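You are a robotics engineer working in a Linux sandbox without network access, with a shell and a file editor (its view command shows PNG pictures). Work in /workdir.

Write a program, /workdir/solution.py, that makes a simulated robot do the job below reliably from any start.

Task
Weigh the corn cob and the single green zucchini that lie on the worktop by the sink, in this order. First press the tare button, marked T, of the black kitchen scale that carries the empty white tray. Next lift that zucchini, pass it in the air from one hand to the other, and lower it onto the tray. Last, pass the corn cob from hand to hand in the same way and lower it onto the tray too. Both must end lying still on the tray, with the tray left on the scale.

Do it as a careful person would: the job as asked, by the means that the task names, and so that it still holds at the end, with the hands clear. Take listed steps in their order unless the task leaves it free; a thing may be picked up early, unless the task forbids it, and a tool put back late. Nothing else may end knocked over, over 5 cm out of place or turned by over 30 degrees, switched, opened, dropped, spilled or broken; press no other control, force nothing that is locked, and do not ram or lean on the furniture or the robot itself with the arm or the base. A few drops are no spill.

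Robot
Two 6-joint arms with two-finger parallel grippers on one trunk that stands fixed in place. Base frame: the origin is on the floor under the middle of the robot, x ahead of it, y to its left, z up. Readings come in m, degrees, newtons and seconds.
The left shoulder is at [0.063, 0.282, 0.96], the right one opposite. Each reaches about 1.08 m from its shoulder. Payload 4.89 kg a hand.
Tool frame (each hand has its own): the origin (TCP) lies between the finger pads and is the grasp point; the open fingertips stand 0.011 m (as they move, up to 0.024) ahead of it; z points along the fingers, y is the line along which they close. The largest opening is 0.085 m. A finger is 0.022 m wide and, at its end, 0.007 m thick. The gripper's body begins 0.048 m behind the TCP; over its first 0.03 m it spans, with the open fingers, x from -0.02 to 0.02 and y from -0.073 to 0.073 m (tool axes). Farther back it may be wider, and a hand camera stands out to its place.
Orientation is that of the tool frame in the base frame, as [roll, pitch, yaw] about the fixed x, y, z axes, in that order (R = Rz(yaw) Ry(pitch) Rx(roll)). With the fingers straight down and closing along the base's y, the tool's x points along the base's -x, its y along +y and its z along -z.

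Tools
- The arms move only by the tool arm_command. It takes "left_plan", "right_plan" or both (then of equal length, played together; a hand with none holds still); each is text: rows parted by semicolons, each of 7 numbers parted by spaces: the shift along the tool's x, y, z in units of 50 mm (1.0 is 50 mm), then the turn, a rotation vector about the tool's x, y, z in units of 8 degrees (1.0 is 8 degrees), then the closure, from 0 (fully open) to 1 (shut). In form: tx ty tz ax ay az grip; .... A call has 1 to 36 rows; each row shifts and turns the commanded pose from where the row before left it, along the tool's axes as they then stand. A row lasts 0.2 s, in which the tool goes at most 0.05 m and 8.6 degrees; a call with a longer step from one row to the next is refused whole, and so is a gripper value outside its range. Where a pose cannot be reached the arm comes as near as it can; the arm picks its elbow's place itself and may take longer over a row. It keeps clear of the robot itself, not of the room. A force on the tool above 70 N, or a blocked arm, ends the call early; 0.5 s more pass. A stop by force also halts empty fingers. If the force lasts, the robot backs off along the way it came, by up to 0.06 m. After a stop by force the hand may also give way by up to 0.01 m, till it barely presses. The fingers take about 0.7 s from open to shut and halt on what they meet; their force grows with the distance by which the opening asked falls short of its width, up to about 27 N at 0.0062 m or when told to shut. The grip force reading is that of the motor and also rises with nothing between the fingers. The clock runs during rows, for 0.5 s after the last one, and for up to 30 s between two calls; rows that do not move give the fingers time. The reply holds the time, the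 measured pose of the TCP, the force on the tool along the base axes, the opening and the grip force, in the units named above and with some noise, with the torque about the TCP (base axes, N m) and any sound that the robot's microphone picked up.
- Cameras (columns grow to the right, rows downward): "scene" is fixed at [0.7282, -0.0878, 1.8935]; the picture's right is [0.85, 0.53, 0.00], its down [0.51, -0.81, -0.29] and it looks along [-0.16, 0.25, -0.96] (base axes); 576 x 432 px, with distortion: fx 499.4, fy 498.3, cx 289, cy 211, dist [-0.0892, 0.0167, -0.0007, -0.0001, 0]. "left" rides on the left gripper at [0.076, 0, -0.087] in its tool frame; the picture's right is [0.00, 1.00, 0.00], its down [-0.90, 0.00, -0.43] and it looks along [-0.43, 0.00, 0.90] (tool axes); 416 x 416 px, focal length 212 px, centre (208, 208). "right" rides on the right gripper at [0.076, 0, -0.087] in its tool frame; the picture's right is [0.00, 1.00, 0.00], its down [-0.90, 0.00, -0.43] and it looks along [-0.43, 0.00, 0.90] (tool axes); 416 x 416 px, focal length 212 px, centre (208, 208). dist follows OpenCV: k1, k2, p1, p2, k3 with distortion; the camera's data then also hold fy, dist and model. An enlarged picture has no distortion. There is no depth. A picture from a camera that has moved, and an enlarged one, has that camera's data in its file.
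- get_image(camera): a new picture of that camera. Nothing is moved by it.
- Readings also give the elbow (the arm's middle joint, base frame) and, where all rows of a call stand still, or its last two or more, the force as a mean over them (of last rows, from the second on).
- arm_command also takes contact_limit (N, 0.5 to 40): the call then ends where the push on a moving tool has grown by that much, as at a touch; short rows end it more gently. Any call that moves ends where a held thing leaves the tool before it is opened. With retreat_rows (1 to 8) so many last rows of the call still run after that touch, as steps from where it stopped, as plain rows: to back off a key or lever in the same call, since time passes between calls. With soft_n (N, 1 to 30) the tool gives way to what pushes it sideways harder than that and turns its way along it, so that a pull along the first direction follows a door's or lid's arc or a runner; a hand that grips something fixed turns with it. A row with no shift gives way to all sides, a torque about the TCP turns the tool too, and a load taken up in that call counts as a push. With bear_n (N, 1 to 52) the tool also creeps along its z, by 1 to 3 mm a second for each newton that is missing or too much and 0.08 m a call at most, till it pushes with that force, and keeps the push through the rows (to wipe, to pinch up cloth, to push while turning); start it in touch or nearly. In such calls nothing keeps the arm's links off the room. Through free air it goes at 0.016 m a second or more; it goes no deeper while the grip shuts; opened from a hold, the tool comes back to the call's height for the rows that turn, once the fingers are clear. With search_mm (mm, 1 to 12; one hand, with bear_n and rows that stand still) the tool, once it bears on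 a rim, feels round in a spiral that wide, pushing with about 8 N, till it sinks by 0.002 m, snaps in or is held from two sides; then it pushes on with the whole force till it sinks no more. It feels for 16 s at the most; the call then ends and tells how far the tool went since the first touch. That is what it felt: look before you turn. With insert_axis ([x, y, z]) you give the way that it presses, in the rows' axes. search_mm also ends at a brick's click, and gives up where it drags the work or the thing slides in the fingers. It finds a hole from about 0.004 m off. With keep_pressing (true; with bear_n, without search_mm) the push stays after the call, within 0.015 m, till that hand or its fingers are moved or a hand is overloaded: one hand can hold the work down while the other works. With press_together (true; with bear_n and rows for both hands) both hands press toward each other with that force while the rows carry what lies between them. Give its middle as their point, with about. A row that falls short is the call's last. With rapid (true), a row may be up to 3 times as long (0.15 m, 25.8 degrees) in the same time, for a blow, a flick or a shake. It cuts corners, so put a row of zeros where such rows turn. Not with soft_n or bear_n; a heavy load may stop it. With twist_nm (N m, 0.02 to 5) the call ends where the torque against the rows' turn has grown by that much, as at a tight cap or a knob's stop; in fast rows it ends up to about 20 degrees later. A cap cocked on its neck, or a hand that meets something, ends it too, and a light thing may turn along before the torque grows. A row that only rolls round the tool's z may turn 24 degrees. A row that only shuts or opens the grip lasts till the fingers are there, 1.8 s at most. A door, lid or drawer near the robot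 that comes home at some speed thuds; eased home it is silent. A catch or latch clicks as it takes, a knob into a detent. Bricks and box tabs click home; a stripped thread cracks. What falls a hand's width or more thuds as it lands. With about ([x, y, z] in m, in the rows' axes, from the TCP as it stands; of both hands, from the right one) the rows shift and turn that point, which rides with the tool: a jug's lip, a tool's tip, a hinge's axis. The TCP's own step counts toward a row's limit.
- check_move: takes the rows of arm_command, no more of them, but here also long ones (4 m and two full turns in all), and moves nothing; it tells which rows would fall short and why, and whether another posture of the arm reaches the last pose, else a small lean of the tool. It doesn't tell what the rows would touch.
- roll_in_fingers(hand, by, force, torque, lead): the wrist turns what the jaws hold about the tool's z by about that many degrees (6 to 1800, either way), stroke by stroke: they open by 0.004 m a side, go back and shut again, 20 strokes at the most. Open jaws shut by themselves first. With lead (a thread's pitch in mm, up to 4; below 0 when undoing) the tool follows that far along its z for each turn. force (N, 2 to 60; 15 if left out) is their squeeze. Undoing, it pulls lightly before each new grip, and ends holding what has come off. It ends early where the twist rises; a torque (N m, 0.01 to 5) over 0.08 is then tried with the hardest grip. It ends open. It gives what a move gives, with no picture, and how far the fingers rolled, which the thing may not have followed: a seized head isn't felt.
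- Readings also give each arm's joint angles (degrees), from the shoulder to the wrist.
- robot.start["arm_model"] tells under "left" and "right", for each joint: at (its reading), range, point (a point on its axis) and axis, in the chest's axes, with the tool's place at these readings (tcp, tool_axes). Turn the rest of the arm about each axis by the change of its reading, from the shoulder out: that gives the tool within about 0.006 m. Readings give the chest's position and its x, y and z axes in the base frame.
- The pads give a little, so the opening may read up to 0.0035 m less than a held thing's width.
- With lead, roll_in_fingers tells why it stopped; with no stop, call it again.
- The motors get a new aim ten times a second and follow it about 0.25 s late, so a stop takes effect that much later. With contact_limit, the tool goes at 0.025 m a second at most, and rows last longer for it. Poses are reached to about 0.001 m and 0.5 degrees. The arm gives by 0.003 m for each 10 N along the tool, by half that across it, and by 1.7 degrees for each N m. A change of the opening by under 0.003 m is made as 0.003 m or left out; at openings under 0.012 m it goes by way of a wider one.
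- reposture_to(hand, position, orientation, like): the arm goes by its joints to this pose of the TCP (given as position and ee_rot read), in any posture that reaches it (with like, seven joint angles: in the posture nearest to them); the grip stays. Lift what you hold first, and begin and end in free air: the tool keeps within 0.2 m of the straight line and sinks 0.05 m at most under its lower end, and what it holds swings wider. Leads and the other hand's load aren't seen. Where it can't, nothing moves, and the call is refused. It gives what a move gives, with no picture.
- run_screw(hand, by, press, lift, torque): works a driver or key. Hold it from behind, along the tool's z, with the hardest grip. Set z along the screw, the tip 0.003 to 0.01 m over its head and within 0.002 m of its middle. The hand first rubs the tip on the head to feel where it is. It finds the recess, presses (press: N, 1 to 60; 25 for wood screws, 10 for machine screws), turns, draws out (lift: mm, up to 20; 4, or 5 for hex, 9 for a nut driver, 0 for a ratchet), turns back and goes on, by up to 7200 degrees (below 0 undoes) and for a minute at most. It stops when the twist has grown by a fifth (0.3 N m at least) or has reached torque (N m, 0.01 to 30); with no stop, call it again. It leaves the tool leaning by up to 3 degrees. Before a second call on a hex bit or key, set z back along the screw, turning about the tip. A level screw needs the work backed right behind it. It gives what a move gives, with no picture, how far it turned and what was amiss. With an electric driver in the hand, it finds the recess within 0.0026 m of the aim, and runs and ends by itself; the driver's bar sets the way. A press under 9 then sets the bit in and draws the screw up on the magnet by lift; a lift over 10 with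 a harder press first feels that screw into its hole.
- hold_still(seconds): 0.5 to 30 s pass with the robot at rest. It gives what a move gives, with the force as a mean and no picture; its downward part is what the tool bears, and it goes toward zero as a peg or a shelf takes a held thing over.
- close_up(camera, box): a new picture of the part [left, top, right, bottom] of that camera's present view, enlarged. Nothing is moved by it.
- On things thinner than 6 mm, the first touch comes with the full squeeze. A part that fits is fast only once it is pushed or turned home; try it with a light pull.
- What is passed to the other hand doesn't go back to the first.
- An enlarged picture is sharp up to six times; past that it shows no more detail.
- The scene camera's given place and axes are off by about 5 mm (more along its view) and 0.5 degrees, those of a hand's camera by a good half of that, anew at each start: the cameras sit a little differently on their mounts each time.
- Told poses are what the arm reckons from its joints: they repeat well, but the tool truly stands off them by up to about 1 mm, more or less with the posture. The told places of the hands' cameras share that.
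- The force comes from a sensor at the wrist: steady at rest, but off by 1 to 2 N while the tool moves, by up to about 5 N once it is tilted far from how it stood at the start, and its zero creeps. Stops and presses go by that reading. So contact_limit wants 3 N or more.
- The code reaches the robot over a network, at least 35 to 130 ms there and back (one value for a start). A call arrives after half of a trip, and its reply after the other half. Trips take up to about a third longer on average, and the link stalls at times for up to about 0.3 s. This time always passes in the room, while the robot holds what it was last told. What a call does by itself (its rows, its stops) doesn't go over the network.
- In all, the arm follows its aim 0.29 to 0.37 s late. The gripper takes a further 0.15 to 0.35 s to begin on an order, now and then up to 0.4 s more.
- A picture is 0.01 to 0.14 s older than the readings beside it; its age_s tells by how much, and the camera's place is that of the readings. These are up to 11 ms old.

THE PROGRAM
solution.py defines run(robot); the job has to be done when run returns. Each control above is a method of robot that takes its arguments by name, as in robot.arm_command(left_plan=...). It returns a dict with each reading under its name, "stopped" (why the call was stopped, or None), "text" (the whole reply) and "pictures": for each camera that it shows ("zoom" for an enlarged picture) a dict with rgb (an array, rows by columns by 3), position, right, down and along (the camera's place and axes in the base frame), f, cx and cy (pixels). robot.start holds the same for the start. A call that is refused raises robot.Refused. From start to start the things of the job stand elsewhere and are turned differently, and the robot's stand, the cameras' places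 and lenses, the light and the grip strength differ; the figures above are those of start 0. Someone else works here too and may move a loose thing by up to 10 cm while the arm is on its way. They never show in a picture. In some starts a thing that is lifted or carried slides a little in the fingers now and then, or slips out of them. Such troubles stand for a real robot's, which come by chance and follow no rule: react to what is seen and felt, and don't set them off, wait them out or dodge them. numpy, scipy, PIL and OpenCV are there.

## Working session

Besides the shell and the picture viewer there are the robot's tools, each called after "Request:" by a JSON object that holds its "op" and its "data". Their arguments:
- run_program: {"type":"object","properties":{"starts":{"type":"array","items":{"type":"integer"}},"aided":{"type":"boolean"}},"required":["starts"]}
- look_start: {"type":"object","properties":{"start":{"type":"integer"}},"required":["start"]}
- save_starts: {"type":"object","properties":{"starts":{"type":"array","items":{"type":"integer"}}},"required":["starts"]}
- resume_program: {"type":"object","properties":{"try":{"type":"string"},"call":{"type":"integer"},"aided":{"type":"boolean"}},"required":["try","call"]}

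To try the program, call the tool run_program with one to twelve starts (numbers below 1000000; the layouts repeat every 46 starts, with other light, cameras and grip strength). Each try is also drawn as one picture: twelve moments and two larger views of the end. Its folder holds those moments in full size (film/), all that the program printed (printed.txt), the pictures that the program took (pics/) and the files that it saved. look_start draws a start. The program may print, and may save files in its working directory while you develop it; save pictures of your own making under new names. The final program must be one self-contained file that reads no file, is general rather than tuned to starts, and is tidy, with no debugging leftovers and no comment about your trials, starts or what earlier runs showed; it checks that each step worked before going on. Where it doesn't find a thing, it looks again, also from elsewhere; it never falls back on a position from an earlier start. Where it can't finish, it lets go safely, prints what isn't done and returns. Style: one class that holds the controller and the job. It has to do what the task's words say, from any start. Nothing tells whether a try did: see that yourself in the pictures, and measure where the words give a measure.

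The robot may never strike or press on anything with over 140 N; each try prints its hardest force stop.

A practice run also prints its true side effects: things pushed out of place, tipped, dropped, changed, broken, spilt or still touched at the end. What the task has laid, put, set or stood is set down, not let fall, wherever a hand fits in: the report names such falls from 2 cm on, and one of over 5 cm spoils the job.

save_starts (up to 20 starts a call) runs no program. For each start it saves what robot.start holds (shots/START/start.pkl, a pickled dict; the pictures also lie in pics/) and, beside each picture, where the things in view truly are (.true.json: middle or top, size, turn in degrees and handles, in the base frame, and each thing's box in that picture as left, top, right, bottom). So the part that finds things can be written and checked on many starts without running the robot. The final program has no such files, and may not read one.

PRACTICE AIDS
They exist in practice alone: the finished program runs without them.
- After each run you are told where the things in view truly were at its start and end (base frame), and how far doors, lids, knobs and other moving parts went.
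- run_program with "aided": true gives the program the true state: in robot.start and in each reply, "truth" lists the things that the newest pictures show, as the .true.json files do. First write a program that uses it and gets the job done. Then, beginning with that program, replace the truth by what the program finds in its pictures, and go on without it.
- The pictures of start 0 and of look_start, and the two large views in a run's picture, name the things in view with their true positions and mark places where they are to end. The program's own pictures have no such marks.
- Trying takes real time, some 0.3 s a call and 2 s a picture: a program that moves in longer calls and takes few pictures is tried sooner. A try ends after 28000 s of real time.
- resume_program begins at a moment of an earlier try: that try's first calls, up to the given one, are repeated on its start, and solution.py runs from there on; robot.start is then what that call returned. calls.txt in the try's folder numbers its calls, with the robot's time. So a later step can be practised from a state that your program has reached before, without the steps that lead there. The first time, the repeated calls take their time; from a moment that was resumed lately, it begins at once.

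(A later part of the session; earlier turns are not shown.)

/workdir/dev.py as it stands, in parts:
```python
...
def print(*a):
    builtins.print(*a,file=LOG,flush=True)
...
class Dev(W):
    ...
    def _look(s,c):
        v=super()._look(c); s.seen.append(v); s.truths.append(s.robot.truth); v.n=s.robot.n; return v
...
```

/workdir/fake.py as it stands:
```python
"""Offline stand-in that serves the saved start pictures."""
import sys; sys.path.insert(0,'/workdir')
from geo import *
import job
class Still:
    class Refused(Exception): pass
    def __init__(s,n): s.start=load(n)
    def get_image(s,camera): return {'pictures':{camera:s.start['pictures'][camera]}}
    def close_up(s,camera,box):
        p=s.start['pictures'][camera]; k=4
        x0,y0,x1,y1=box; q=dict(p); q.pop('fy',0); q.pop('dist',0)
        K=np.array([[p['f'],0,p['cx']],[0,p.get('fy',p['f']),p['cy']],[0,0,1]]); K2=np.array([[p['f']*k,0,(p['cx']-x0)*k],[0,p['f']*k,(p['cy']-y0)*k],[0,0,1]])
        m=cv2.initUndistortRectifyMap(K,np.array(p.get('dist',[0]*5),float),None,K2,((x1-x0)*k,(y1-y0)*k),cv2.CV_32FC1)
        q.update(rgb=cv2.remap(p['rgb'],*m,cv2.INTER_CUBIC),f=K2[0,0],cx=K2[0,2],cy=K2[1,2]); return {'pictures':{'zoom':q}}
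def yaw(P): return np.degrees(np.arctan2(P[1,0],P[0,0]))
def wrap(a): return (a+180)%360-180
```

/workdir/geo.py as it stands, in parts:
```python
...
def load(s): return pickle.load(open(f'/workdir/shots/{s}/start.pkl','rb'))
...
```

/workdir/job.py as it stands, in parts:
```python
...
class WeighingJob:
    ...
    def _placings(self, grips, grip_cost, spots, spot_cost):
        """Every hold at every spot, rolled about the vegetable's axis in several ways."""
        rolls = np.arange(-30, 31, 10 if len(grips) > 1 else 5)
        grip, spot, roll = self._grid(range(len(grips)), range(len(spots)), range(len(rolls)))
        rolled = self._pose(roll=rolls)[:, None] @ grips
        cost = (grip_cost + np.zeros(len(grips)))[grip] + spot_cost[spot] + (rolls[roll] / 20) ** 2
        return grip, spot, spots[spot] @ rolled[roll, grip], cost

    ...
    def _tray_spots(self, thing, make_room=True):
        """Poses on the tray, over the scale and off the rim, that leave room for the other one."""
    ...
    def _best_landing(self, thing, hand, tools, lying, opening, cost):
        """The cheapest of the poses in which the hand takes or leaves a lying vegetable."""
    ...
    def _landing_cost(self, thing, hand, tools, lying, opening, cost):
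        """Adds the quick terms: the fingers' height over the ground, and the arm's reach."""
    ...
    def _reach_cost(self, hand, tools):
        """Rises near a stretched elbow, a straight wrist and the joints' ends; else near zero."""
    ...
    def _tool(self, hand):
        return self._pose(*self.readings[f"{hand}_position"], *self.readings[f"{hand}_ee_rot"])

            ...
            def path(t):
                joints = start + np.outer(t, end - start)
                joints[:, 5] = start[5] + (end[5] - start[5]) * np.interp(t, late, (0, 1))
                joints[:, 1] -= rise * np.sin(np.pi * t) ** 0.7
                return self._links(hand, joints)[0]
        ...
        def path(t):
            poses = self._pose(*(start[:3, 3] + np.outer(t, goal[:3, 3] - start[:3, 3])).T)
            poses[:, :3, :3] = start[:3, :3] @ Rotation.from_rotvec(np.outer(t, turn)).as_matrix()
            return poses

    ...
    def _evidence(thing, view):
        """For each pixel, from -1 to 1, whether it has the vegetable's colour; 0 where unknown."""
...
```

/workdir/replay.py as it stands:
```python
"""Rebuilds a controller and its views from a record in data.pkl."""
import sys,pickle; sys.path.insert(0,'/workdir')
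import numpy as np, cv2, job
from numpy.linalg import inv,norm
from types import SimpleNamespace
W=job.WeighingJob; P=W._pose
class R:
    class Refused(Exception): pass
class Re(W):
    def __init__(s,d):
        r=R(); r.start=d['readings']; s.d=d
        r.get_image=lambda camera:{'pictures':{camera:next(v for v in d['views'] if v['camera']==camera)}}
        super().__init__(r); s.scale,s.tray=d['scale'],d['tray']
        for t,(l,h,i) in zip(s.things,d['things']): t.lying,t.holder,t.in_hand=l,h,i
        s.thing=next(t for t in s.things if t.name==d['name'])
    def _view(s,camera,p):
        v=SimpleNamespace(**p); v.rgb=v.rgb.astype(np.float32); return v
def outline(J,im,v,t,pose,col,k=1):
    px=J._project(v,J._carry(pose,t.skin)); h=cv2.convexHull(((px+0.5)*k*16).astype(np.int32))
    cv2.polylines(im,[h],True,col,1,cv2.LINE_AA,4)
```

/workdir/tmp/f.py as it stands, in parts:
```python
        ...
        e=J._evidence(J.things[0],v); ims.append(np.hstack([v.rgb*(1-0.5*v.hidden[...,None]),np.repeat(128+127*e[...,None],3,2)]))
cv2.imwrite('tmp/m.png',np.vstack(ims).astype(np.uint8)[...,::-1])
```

Request:
{"op": "run_program", "data": {"starts": [2,3,4,5,6,7,8,9,10,11], "aided": true}}

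```text
start 2: the program ran to its end; ended at 176 s after 83 calls; force stops 0; side effects: none; picture: runs/008_start2/film.png
truly, at the start (base frame, m): kitchen scale tare button middle [0.764, 0.114, 0.929], slid to -0.0 (shut 0.0, open 0.002); zucchini middle [0.694, 0.354, 0.933], turned -148.0 degrees; corn tray middle [0.89, 0.169, 0.937], turned -90.0 degrees; corn cob middle [0.661, -0.065, 0.933], turned 177.0 degrees; scrubbing brush middle [0.803, -0.19, 0.952], turned -170.0 degrees
truly, at the end (base frame, m): kitchen scale tare button middle [0.764, 0.114, 0.929], slid to -0.0 (shut 0.0, open 0.002); zucchini middle [0.9, 0.094, 0.953], turned -134.0 degrees; corn tray middle [0.89, 0.169, 0.937], turned -90.0 degrees; corn cob middle [0.879, 0.192, 0.955], turned -120.0 degrees
truly, parts that move: kitchen scale tare button slides from 0 (shut) to 2 (open) mm: -0 at the start, -0 to 1.5 on the way, -0 at the end
The scale is tared.
The zucchini has passed from the left hand to the right.
The zucchini lies on the tray.
The corn cob has passed from the right hand to the left.
The corn cob lies on the tray.
Done: the zucchini and the corn cob lie still on the tared scale's tray.

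start 3: the program ran to its end; ended at 401 s after 175 calls; force stops 0; side effects: none; picture: runs/008_start3/film.png
truly, at the start (base frame, m): kitchen scale tare button middle [0.888, -0.075, 0.929], slid to -0.0 (shut 0.0, open 0.002); zucchini middle [0.936, 0.241, 0.933], turned -113.0 degrees; corn tray middle [1.014, -0.02, 0.937], turned -90.0 degrees; corn cob middle [1.052, -0.3, 0.933], turned -89.0 degrees
truly, at the end (base frame, m): kitchen scale tare button middle [0.888, -0.075, 0.929], slid to -0.0 (shut 0.0, open 0.002); zucchini middle [1.012, -0.085, 0.952], turned -11.0 degrees; corn tray middle [1.014, -0.02, 0.937], turned -90.0 degrees; corn cob middle [0.7, 0.0, 0.933], turned -60.0 degrees
truly, parts that move: kitchen scale tare button slides from 0 (shut) to 2 (open) mm: -0 at the start, -0 to 1.6 on the way, -0 at the end
The scale is tared.
The zucchini has passed from the left hand to the right.
The zucchini lies on the tray.
The corn cob has passed from the right hand to the left.
Weighing the corn cob: no place for it can be reached.
Setting the corn cob down: no place for it can be reached.
Weighing the corn cob: no place for it can be reached.
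Weighing the corn cob: no place for it can be reached.
Weighing the corn cob: no place for it can be reached.
Weighing the corn cob: no place for it can be reached.
Weighing the corn cob: no place for it can be reached.
Giving up: the corn cob could not be put on the tray.
Not done: weighing the corn cob.

start 4: the program ran to its end; ended at 176 s after 83 calls; force stops 0; side effects: none; picture: runs/008_start4/film.png
truly, at the start (base frame, m): kitchen scale tare button middle [0.664, -0.025, 0.929], slid to -0.0 (shut 0.0, open 0.002); zucchini middle [0.924, 0.324, 0.933], turned -120.0 degrees; corn tray middle [0.79, 0.03, 0.937], turned -90.0 degrees; corn cob middle [0.971, -0.122, 0.933], turned -109.0 degrees; kitchen scale middle [0.75, 0.03, 0.919], turned -90.0 degrees; scrubbing brush middle [0.703, -0.329, 0.952], turned -170.0 degrees
truly, at the end (base frame, m): kitchen scale tare button middle [0.664, -0.025, 0.929], slid to -0.0 (shut 0.0, open 0.002); zucchini middle [0.826, 0.006, 0.953], turned 76.0 degrees; corn tray middle [0.79, 0.03, 0.937], turned -90.0 degrees; corn cob middle [0.754, 0.029, 0.955], turned -89.0 degrees; scrubbing brush middle [0.703, -0.329, 0.952], turned -170.0 degrees
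truly, parts that move: kitchen scale tare button slides from 0 (shut) to 2 (open) mm: -0 at the start, -0 to 1.5 on the way, -0 at the end; sink unit cupboard door turns from 0 (shut) to 94 (open) degrees: 0 at the start, 0 to 0 on the way, 0 at the end
The scale is tared.
The zucchini has passed from the left hand to the right.
The zucchini lies on the tray.
The corn cob has passed from the right hand to the left.
The corn cob lies on the tray.
Done: the zucchini and the corn cob lie still on the tared scale's tray.

start 5: the program ran to its end; ended at 183 s after 84 calls; force stops 0; side effects: none; picture: runs/008_start5/film.png
truly, at the start (base frame, m): kitchen scale tare button middle [0.873, -0.075, 0.929], slid to -0.0 (shut 0.0, open 0.002); zucchini middle [1.105, 0.266, 0.933], turned 53.0 degrees; corn tray middle [0.999, -0.02, 0.937], turned -90.0 degrees; corn cob middle [0.76, -0.158, 0.933], turned -1.0 degrees
truly, at the end (base frame, m): kitchen scale tare button middle [0.873, -0.075, 0.929], slid to -0.0 (shut 0.0, open 0.002); zucchini middle [0.988, -0.089, 0.955], turned 167.0 degrees; corn tray middle [0.999, -0.02, 0.937], turned -90.0 degrees; corn cob middle [0.998, 0.03, 0.955], turned 136.0 degrees
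truly, parts that move: kitchen scale tare button slides from 0 (shut) to 2 (open) mm: -0 at the start, -0 to 1.8 on the way, -0 at the end
The scale is tared.
The zucchini has passed from the left hand to the right.
The zucchini lies on the tray.
The corn cob has passed from the right hand to the left.
The corn cob lies on the tray.
Done: the zucchini and the corn cob lie still on the tared scale's tray.

start 6: the program ran to its end; ended at 178 s after 84 calls; force stops 0; side effects: none; picture: runs/008_start6/film.png
truly, at the start (base frame, m): kitchen scale tare button middle [0.764, 0.021, 0.929], slid to -0.0 (shut 0.0, open 0.002); zucchini middle [1.055, 0.185, 0.933], turned -90.0 degrees; corn tray middle [0.89, 0.076, 0.937], turned -90.0 degrees; corn cob middle [1.068, -0.168, 0.933], turned 169.0 degrees; scrubbing brush middle [0.803, -0.283, 0.952], turned -170.0 degrees; kitchen scale middle [0.85, 0.076, 0.919], turned -90.0 degrees
truly, at the end (base frame, m): kitchen scale tare button middle [0.764, 0.021, 0.929], slid to -0.0 (shut 0.0, open 0.002); zucchini middle [0.92, 0.052, 0.955], turned -104.0 degrees; corn tray middle [0.89, 0.076, 0.937], turned -90.0 degrees; corn cob middle [0.855, 0.1, 0.955], turned -105.0 degrees
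truly, parts that move: kitchen scale tare button slides from 0 (shut) to 2 (open) mm: -0 at the start, -0 to 1.5 on the way, -0 at the end
The scale is tared.
The zucchini has passed from the left hand to the right.
The zucchini lies on the tray.
The corn cob has passed from the right hand to the left.
The corn cob lies on the tray.
Done: the zucchini and the corn cob lie still on the tared scale's tray.

start 7: the program ran to its end; ended at 175 s after 83 calls; force stops 0; side effects: none; picture: runs/008_start7/film.png
truly, at the start (base frame, m): kitchen scale tare button middle [0.682, -0.075, 0.929], slid to -0.0 (shut 0.0, open 0.002); zucchini middle [0.806, 0.211, 0.933], turned -103.0 degrees; corn tray middle [0.808, -0.02, 0.937], turned -90.0 degrees; corn cob middle [0.679, -0.264, 0.933], turned -174.0 degrees; scrubbing brush middle [0.721, -0.38, 0.952], turned -170.0 degrees; kitchen scale middle [0.768, -0.02, 0.919], turned -90.0 degrees
truly, at the end (base frame, m): kitchen scale tare button middle [0.682, -0.075, 0.929], slid to -0.0 (shut 0.0, open 0.002); zucchini middle [0.845, -0.018, 0.953], turned -105.0 degrees; corn tray middle [0.808, -0.02, 0.937], turned -90.0 degrees; corn cob middle [0.774, -0.016, 0.955], turned 90.0 degrees
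truly, parts that move: kitchen scale tare button slides from 0 (shut) to 2 (open) mm: -0 at the start, -0 to 1.5 on the way, -0 at the end; sink unit cupboard door turns from 0 (shut) to 94 (open) degrees: 0 at the start, 0 to 0 on the way, 0 at the end
The scale is tared.
The zucchini has passed from the left hand to the right.
The zucchini lies on the tray.
The corn cob has passed from the right hand to the left.
The corn cob lies on the tray.
Done: the zucchini and the corn cob lie still on the tared scale's tray.

start 8: the program ran to its end; ended at 180 s after 84 calls; force stops 0; side effects: none; picture: runs/008_start8/film.png
truly, at the start (base frame, m): kitchen scale tare button middle [0.764, 0.021, 0.929], slid to -0.0 (shut 0.0, open 0.002); zucchini middle [0.795, 0.344, 0.933], turned 56.0 degrees; corn tray middle [0.89, 0.076, 0.937], turned -90.0 degrees; corn cob middle [0.785, -0.123, 0.933], turned -178.0 degrees; kitchen scale middle [0.85, 0.076, 0.919], turned -90.0 degrees
truly, at the end (base frame, m): kitchen scale tare button middle [0.764, 0.021, 0.929], slid to -0.0 (shut 0.0, open 0.002); zucchini middle [0.919, 0.05, 0.954], turned -103.0 degrees; corn tray middle [0.89, 0.076, 0.937], turned -90.0 degrees; corn cob middle [0.852, 0.098, 0.955], turned -105.0 degrees
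truly, parts that move: kitchen scale tare button slides from 0 (shut) to 2 (open) mm: -0 at the start, -0 to 1.5 on the way, -0 at the end
The scale is tared.
The zucchini has passed from the left hand to the right.
The zucchini lies on the tray.
The corn cob has passed from the right hand to the left.
The corn cob lies on the tray.
Done: the zucchini and the corn cob lie still on the tared scale's tray.

start 9: the program ran to its end; ended at 181 s after 83 calls; force stops 0; side effects: none; picture: runs/008_start9/film.png
truly, at the start (base frame, m): kitchen scale tare button middle [0.764, 0.065, 0.929], slid to -0.0 (shut 0.0, open 0.002); zucchini middle [0.775, 0.412, 0.933], turned 27.0 degrees; corn tray middle [0.89, 0.12, 0.937], turned -90.0 degrees; corn cob middle [0.823, -0.116, 0.933], turned 13.0 degrees
truly, at the end (base frame, m): kitchen scale tare button middle [0.764, 0.065, 0.929], slid to -0.0 (shut 0.0, open 0.002); zucchini middle [0.921, 0.068, 0.954], turned -105.0 degrees; corn tray middle [0.89, 0.12, 0.937], turned -90.0 degrees; corn cob middle [0.856, 0.118, 0.955], turned -91.0 degrees
truly, parts that move: kitchen scale tare button slides from 0 (shut) to 2 (open) mm: -0 at the start, -0 to 1.6 on the way, -0 at the end
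The scale is tared.
The zucchini has passed from the left hand to the right.
The zucchini lies on the tray.
The corn cob has passed from the right hand to the left.
The corn cob lies on the tray.
Done: the zucchini and the corn cob lie still on the tared scale's tray.

start 10: the program ran to its end; ended at 194 s after 85 calls; force stops 0; side effects: none; picture: runs/008_start10/film.png
truly, at the start (base frame, m): kitchen scale tare button middle [0.65, -0.125, 0.929], slid to -0.0 (shut 0.0, open 0.002); zucchini middle [0.817, 0.157, 0.933], turned 152.0 degrees; corn tray middle [0.776, -0.07, 0.937], turned -90.0 degrees; corn cob middle [0.954, -0.335, 0.933], turned 30.0 degrees; scrubbing brush middle [0.689, -0.429, 0.952], turned -170.0 degrees; kitchen scale middle [0.736, -0.07, 0.919], turned -90.0 degrees; sponge middle [0.77, -0.63, 0.926]; dish soap block middle [0.886, -0.55, 0.935], turned -90.0 degrees
truly, at the end (base frame, m): kitchen scale tare button middle [0.65, -0.125, 0.929], slid to -0.0 (shut 0.0, open 0.002); zucchini middle [0.813, -0.073, 0.953], turned -106.0 degrees; corn tray middle [0.776, -0.07, 0.937], turned -90.0 degrees; corn cob middle [0.741, -0.072, 0.955], turned 90.0 degrees; scrubbing brush middle [0.689, -0.429, 0.952], turned -170.0 degrees
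truly, parts that move: kitchen scale tare button slides from 0 (shut) to 2 (open) mm: -0 at the start, -0 to 1.5 on the way, -0 at the end; sink unit cupboard door turns from 0 (shut) to 94 (open) degrees: 0 at the start, 0 to 0 on the way, 0 at the end
The scale is tared.
The zucchini has passed from the left hand to the right.
The zucchini lies on the tray.
The corn cob has passed from the right hand to the left.
The corn cob lies on the tray.
Done: the zucchini and the corn cob lie still on the tared scale's tray.

start 11: the program ran to its end; ended at 201 s after 84 calls; force stops 0; side effects: none; picture: runs/008_start11/film.png
truly, at the start (base frame, m): kitchen scale tare button middle [0.764, -0.174, 0.929], slid to -0.0 (shut 0.0, open 0.002); zucchini middle [0.665, 0.011, 0.933], turned 121.0 degrees; corn tray middle [0.89, -0.119, 0.937], turned -90.0 degrees; corn cob middle [1.023, -0.384, 0.933], turned -133.0 degrees; scrubbing brush middle [0.803, -0.478, 0.952], turned -170.0 degrees; sponge middle [0.77, -0.63, 0.926]
truly, at the end (base frame, m): kitchen scale tare button middle [0.764, -0.174, 0.929], slid to -0.0 (shut 0.0, open 0.002); zucchini middle [0.922, -0.121, 0.953], turned -104.0 degrees; corn tray middle [0.89, -0.119, 0.937], turned -90.0 degrees; corn cob middle [0.854, -0.119, 0.955], turned -89.0 degrees
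truly, parts that move: kitchen scale tare button slides from 0 (shut) to 2 (open) mm: -0 at the start, -0 to 1.5 on the way, -0 at the end
The scale is tared.
The zucchini has passed from the left hand to the right.
The zucchini lies on the tray.
The corn cob has passed from the right hand to the left.
The corn cob lies on the tray.
Done: the zucchini and the corn cob lie still on the tared scale's tray.
```

```bash
cd /workdir && sed -n 18,60p runs/008_start3/log.txt | cut -c1-200; grep -h "true-prior" runs/008_start*/log.txt | awk '{print}' | python3 -c "
import sys,re
for l in sys.stdin:
    m=re.search(r'true-prior \[(.*?)\] (-?\d+)',l)
    v=[float(x) for x in m[1].split()]
    if max(abs(v[0]),abs(v[2]))>2 or abs(int(m[2]))>4: print(l.rstrip())
"
```

```text
The zucchini has passed from the left hand to the right.
  track[41] ['right'] gap 0.04 true-prior [-1. -1.  2.] 0 err [10.  1. 10.] -21 skew 0
  [43 t95.9] right [0.9843, -0.0873, 0.9635] [-0.2, -1.4, 0.5] 0.04 stopped in row 11 (right hand): the force on the tool changed by as much as was asked; the
  panel scene [1.  0.8] 0.0 False
  find[48] scene zucchini [1.012, -0.085, 0.952] -11.0 63 err [2. 1. 1.] 0
  find[48] scene corn cob [1.052, -0.3, 0.933] -89.0 2 err [ 3. -4.  1.] 0
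The zucchini lies on the tray.
  panel scene [1.  0.8] 0.0 False
  find[50] scene zucchini [1.012, -0.085, 0.952] -11.0 63 err [2. 1. 1.] 0
  find[50] scene corn cob [1.052, -0.3, 0.933] -89.0 2 err [ 3. -5.  1.] 0
  find[53] right corn cob [1.052, -0.3, 0.933] -89.0 2 err [-4. -3.  1.] 0
  track[57] ['right'] gap 0.0475 true-prior [-0.  1.  0.] 0 err [-9. -1. 17.] -10 skew 0
  track[59] ['right'] gap 0.0475 true-prior [-0. -0. -0.] 0 err [-3.  0. 32.] -29 skew 0
  track[64] ['right', 'left'] gap 0.0475 true-prior [ 3. -1. -0.] 0 err [-4.  1.  1.] 2 skew -1
  track[71] ['left', 'right'] gap 0.0456 true-prior [-2.  0. -2.] 0 err [-3. -0.  1.] 1 skew 0
The corn cob has passed from the right hand to the left.
Weighing the corn cob: no place for it can be reached.
Setting the corn cob down: no place for it can be reached.
  [74 t177.2] left [0.749, 0.0003, 0.9912] [-1.5, -0.1, -2.9] 0.0456 stopped in row 32 (left hand): the force on the tool changed by as much as was asked; the 
  panel scene [1.  0.8] 0.0 False
  find[79] scene zucchini [1.012, -0.085, 0.952] -11.0 63 err [2. 1. 1.] 0
  find[79] scene corn cob [0.738, 0.002, 0.933] -180.0 57 err [-3.  2.  1.] 0
  find[82] left corn cob [0.738, 0.002, 0.933] -180.0 57 err [0. 0. 1.] 0
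  find[84] left corn cob [0.738, 0.002, 0.933] -180.0 57 err [-0.  0.  1.] 0
  track[88] ['left'] gap 0.0473 true-prior [1. 0. 1.] 1 err [-2. -0.  3.] -1 skew 0
  track[90] ['left'] gap 0.0473 true-prior [-0.  0. -0.] -5 err [-8. -0.  3.] 1 skew 0
Weighing the corn cob: no place for it can be reached.
  track[92] ['left'] gap 0.0473 true-prior [-0.  0. -0.] 4 err [32. -0. 23.] 6 skew 0
  track[94] ['left'] gap 0.0473 true-prior [-0.  1. -0.] 0 err [36. -1. 23.] 9 skew 0
  [96 t222.3] left [0.7507, -0.0272, 0.9381] [-0.2, 0.0, -2.3] 0.0473 stopped in row 13 (left hand): the force on the tool changed by as much as was asked; the 
  panel scene [1.  0.8] 0.0 False
  find[101] scene zucchini [1.012, -0.085, 0.952] -11.0 63 err [2. 1. 1.] 0
  find[101] scene corn cob [0.751, 0.001, 0.933] 90.0 56 err [6. 4. 1.] -1
  find[104] left corn cob [0.751, 0.001, 0.933] 90.0 56 err [0. 4. 1.] 0
  track[108] ['left'] gap 0.0473 true-prior [-1.  0.  0.] 0 err [ 8. -0.  7.] 0 skew 0
  track[110] ['left'] gap 0.0473 true-prior [ 0. -0.  0.] 0 err [31.  0. 24.] 7 skew 0
Weighing the corn cob: no place for it can be reached.
  track[112] ['left'] gap 0.0473 true-prior [-0. -0. -1.] 0 err [39.  0. 15.] 7 skew 0
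  [114 t262.8] left [0.6999, -0.0245, 0.9378] [0.0, 0.5, -2.3] 0.0473 stopped in row 13 (left hand): the force on the tool changed by as much as was asked; the 
  panel scene [1.  0.8] 0.0 False
  find[119] scene zucchini [1.012, -0.085, 0.952] -11.0 63 err [2. 1. 1.] 0
  find[119] scene corn cob [0.7, 0.001, 0.933] 90.0 56 err [5. 4. 1.] -1
  find[122] left corn cob [0.7, 0.001, 0.933] 90.0 56 err [0. 3. 1.] 0
  track[62] ['right', 'left'] gap 0.0474 true-prior [0. 1. 6.] 3 err [-2. -1.  1.] 0 skew 0
  track[64] ['right', 'left'] gap 0.0475 true-prior [ 3. -1. -0.] 0 err [-4.  1.  1.] 2 skew -1
  track[90] ['left'] gap 0.0473 true-prior [-0.  0. -0.] -5 err [-8. -0.  3.] 1 skew 0
  track[131] ['left'] gap 0.0473 true-prior [ 0. -0.  4.] 3 err [-5.  0.  4.] -1 skew 0
  track[25] ['left'] gap 0.0416 true-prior [-2. -4. -3.] 4 err [17.  4.  1.] -16 skew -7
  track[73] ['left'] gap 0.0472 true-prior [-0.  1.  3.] 3 err [ 4. -1.  5.] 0 skew 0
  track[70] ['left', 'right'] gap 0.0477 true-prior [-0.  0. -3.] -1 err [-6. -0.  3.] -1 skew 1
```

View /workdir/runs/008_start3/film.png

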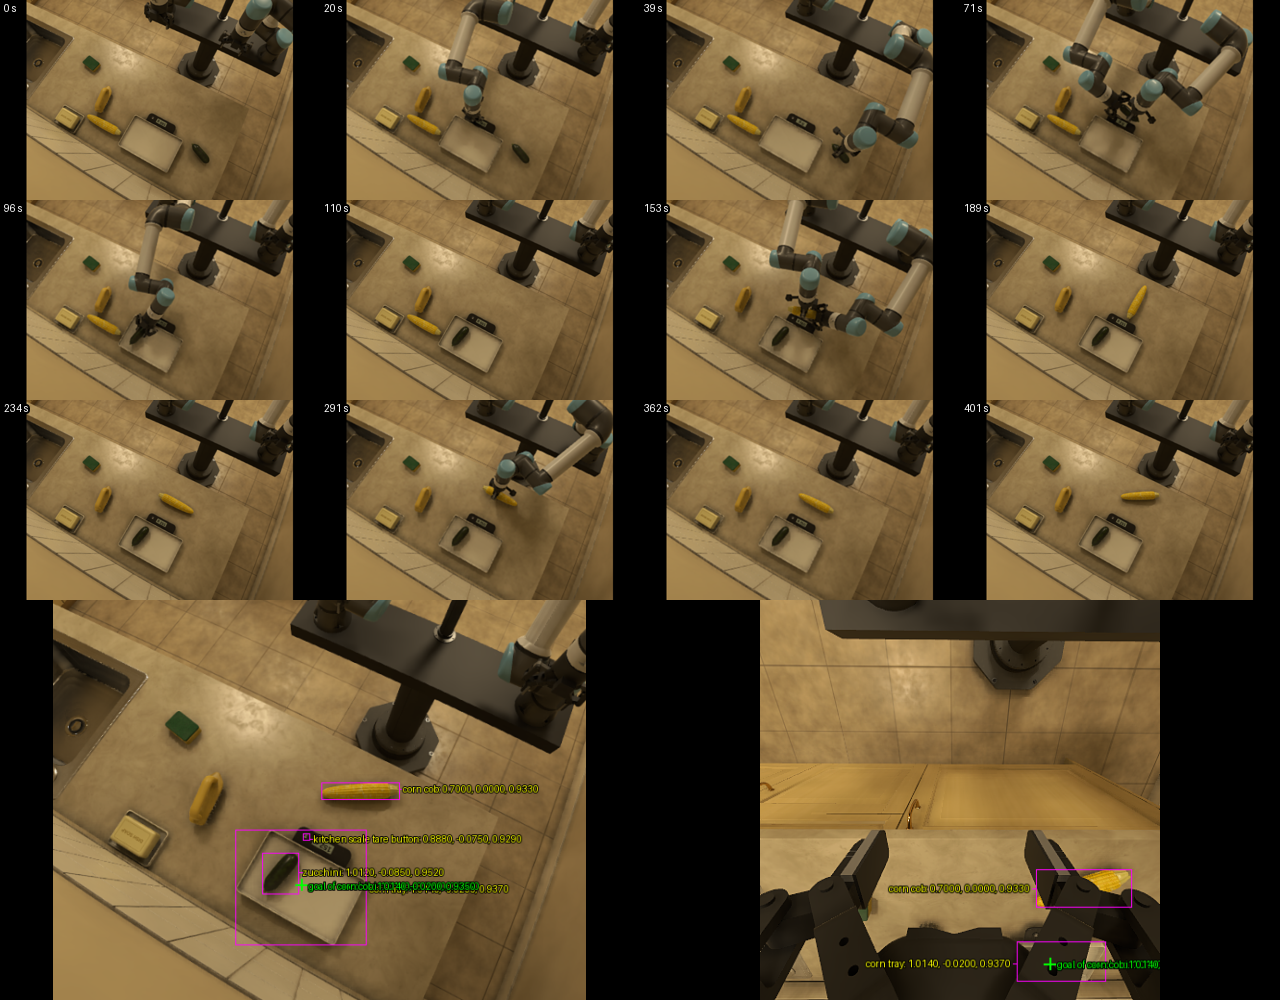

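```bash
cd /workdir && cat kin.py && cat > tmp/h.py <<'E'
import sys; sys.path.insert(0,'/workdir')
from replay import *
np.set_printoptions(precision=4,suppress=True,linewidth=150)
D=pickle.load(open('runs/008_start3/data.pkl','rb'))
d=[d for d in D if d['kind']=='track' and d['views'][-1]['n']==71][0]
J=Re(d); t=J.thing; J.things[0].set_down=True
print(t.in_hand, inv(t.in_hand))
for dz in (0,-0.002,0.002):
    hold=inv(P(x=-0.002,z=dz)@t.in_hand)
    spots,sc=J._tray_spots(t); print(len(spots))
    g,sp,tools,cost=J._placings(hold[None],0,spots,sc)
    op=np.full(len(cost),0.062)
    c=J._landing_cost(t,'left',tools,spots[sp],op,cost); print(np.isfinite(c).sum(), np.isfinite(J._reach_cost('left',tools)).sum())
    print(J._best_landing(t,'left',tools,spots[sp],op,cost))
E
python3 tmp/h.py
```

```text
"""Kinematic stand-in robot with true perception, for testing the planners offline."""
import sys,time,io,contextlib; sys.path.insert(0,'/workdir')
from fake import *
from scipy.spatial.transform import Rotation as Rot
from scipy.spatial import cKDTree
import warnings; warnings.filterwarnings('ignore',message='Gimbal')
W=job.WeighingJob; P=W._pose
class Kin:
    class Refused(Exception): pass
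    def __init__(s,n,shove=None):
        s.start=load(n); s.T=truth(n); s.tool={h:P(*s.start[h+'_position'],*s.start[h+'_ee_rot']) for h in job.SIDE}
        s.gap={h:0.085 for h in job.SIDE}; s.t=0; s.held={}; s.trace=[]
        s.veg={k:P(*s.T[k]['centre'],yaw=s.T[k]['yaw']) for k in ('zucchini','corn cob')}
        if shove: shove(s)
    def reply(s,stopped=None):
        r={'stopped':stopped,'text':''}
        for h in job.SIDE:
            r[h+'_position']=s.tool[h][:3,3].tolist(); r[h+'_ee_rot']=Rot.from_matrix(s.tool[h][:3,:3]).as_euler('xyz',degrees=True).tolist(); r[h+'_finger_gap']=s.gap[h]
            r[h+'_joint angles']=np.insert(W._joints_for(h,s.tool[h]),2,0)
        return r
    def hold_still(s,seconds): return s.reply()
    def arm_command(s,left_plan=None,right_plan=None,contact_limit=None):
        h='left' if left_plan else 'right'; rows=np.array([r.split() for r in (left_plan or right_plan).split(';')],float); s.t+=0.5
        assert len(rows)<=36
        for r in rows:
            assert np.linalg.norm(r[:3])<=1.0 and np.linalg.norm(r[3:6])*8<=8.6,r
            M=np.eye(4); M[:3,3]=r[:3]*0.05; M[:3,:3]=Rot.from_rotvec(r[3:6]*8,degrees=True).as_matrix(); q0=W._joints_for(h,s.tool[h]); s.tool[h]=s.tool[h]@M; s.t+=0.2
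            q=W._joints_for(h,s.tool[h])
            if np.isnan(q).any() or abs(q-q0).max()>40 or abs(q[5])>175: print('!!BAD JOINTS',h,q0.round(),q.round())
            want=0.085*(1-r[6]); s.gap[h]=want
            for k in s.veg:
                if (h,k) in s.held:
                    if want>0.05: del s.held[h,k]
                    else: s.veg[k]=s.tool[h]@s.held[h,k]; s.gap[h]=0.043; s.trace.append((k,*s.veg[k][:3,3]))
                    if contact_limit and s.veg[k][2,3]<0.954: return s.reply('touch')
                elif want<0.01 and np.linalg.norm(s.veg[k][:3,3]-s.tool[h][:3,3])<0.06 and not contact_limit and not abs(rows[:,:6]).max()>1e-4:
                    s.held[h,k]=np.linalg.inv(s.tool[h])@s.veg[k]; s.gap[h]=0.043
            if contact_limit and s.gap[h]<0.01 and s.tool[h][2,3]<0.954: return s.reply('touch')
        return s.reply()
def clutter(T):
    tr=np.array(T['corn tray']['centre']); pts=[]
    b=P(tr[0]-0.087,tr[1]-0.359,0.91,yaw=10)
    for x in np.arange(-0.08,0.081,0.005):
        for y in np.arange(-0.03,0.031,0.005):
            for z in np.arange(0.015,0.086,0.01):
                if (x/0.085)**4+(y/(0.034 if z<0.05 else 0.022))**4<1: pts.append((b@[x,y,z,1])[:3])
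    return np.array(pts)
class TJ(W):
    def _calibrate(s,h): pass
    def _look(s,c): return None
    def _read_panel(s,v,g): return s.scale,True
    def _survey(s,*n):
        for h in job.SIDE: s._rest(h)
        c=s.robot.T['corn tray']['centre']; s.tray=P(c[0],c[1]); s.scale=P(c[0]-0.126,c[1]); s.clutter=cKDTree(np.vstack([clutter(s.robot.T),s.bumps]))
        for t in s.things: s._find(t,None)
    def _find(s,t,v,near=None):
        V=s.robot.veg[t.name]; t.lying=s._resting(t,V[0,3],V[1,3],yaw(V)); return True
    def _track(s,t,c): s._check_hold()
    def _cheapest(s,*a,**k):
        r=W._cheapest(*a,**k); s.last=r[1]; return r
    def _plan_pick(s,t,h):
        t0=time.time(); r=super()._plan_pick(t,h)
        if len(h)>1: print('pick',r.hand[0],desc(t.lying,r.tool),'op',r.opening,'el%.0f'%s._joints_for(r.hand,r.tool)[2],'c%.1f'%s._best_landing(t,r.hand,r.tool[None],t.lying[None],np.array([r.opening]),np.zeros(1))[1],'%.1fs'%(time.time()-t0))
        return r
    def _plan_meeting(s,t):
        t0=time.time(); r=super()._plan_meeting(t); V=r.giver@t.in_hand
        print('meet',V[:3,3].round(2),'yaw%.0f'%yaw(V),'turn%.0f'%np.degrees(np.arctan2(r.turn[2,1],r.turn[1,1])),'c%.1f'%s.last,'%.1fs'%(time.time()-t0)); return r
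    def _plan_placing(s,t,h,g,*a):
        r=super()._plan_placing(t,h,g,*a)
        if len(g)==1:
            V=r.tool@t.in_hand; print('put',(V[:2,3]-s.tray[:2,3]).round(3),'yaw%.0f'%yaw(V),desc(V,r.tool),'el%.0f'%s._joints_for(h,r.tool)[2],'c%.1f'%s.last)
        return r
def desc(V,tool):
    H=np.linalg.inv(V)@tool; z=H[:3,2]; d=np.hypot(H[1,3],H[2,3])/np.hypot(z[1],z[2]); s=H[0,3]+d*z[0]
    return 's%.0f d%.0f lean%.0f roll%.0f skew%.0f cam%s'%(s*1000,d*1000,np.degrees(np.arcsin(-z[0]*np.sign(s))),np.degrees(np.arcsin(tool[2,1])),np.degrees(np.arcsin(H[0,1])),'O' if H[0,0]*s>0 else 'I')
def one(n,shove=None):
    R=Kin(n,shove); b=io.StringIO(); t0=time.time()
    with contextlib.redirect_stdout(b): TJ(R).work()
    L=[l for l in b.getvalue().splitlines() if not l.startswith('The ')]
    return f'== {n} T{R.t:.0f} cpu{time.time()-t0:.0f} zmax {max([t[3] for t in R.trace]+[0]):.2f} xmin {min([t[1] for t in R.trace]+[9]):.2f}\n  '+'\n  '.join(L)
if __name__=='__main__':
    for n in map(int,sys.argv[1:]): print(one(n),flush=True)
[[ 0.766  -0.     -0.6428 -0.0137]
 [ 0.     -1.      0.     -0.    ]
 [-0.6428 -0.     -0.766   0.0155]
 [ 0.      0.      0.      1.    ]] [[ 0.766   0.     -0.6428  0.0205]
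 [ 0.     -1.     -0.      0.    ]
 [-0.6428  0.     -0.766   0.0031]
 [ 0.      0.      0.      1.    ]]
6
2 22
(np.int64(32), np.float64(3.6723821368941563))
6
0 22
(0, inf)
6
6 22
(np.int64(32), np.float64(3.326436449417834))
```

```bash
cd /workdir && cat > tmp/g.py <<'E'
import sys; sys.path.insert(0,'/workdir')
from replay import *
import dev
ims=[]
for run,name,idx in eval(sys.argv[1]):
    D=[d for d in pickle.load(open(f'runs/{run}/data.pkl','rb')) if d['kind']=='track' and d['name'][0]==name]
    d=D[idx]; J=Re(d); t=J.thing; tool=J._tool(t.holder)
    for p in d['views']:
        v=J._look(p['camera']); im=np.clip(v.rgb*1.1,0,255).astype(np.uint8).copy()
        outline(J,im,v,t,tool@t.in_hand,(255,0,0))
        e=J._evidence(t,v); ims.append(np.vstack([im,np.repeat(128+127*e[...,None],3,2).astype(np.uint8)]))
cv2.imwrite('tmp/m.png',np.hstack(ims[:4])[...,::-1])
E
python3 tmp/g.py "[('007_start1','c',1),('007_start1','c',4),('007_start0','c',1),('007_start1','z',4)]"
```

```text
(no output)
```

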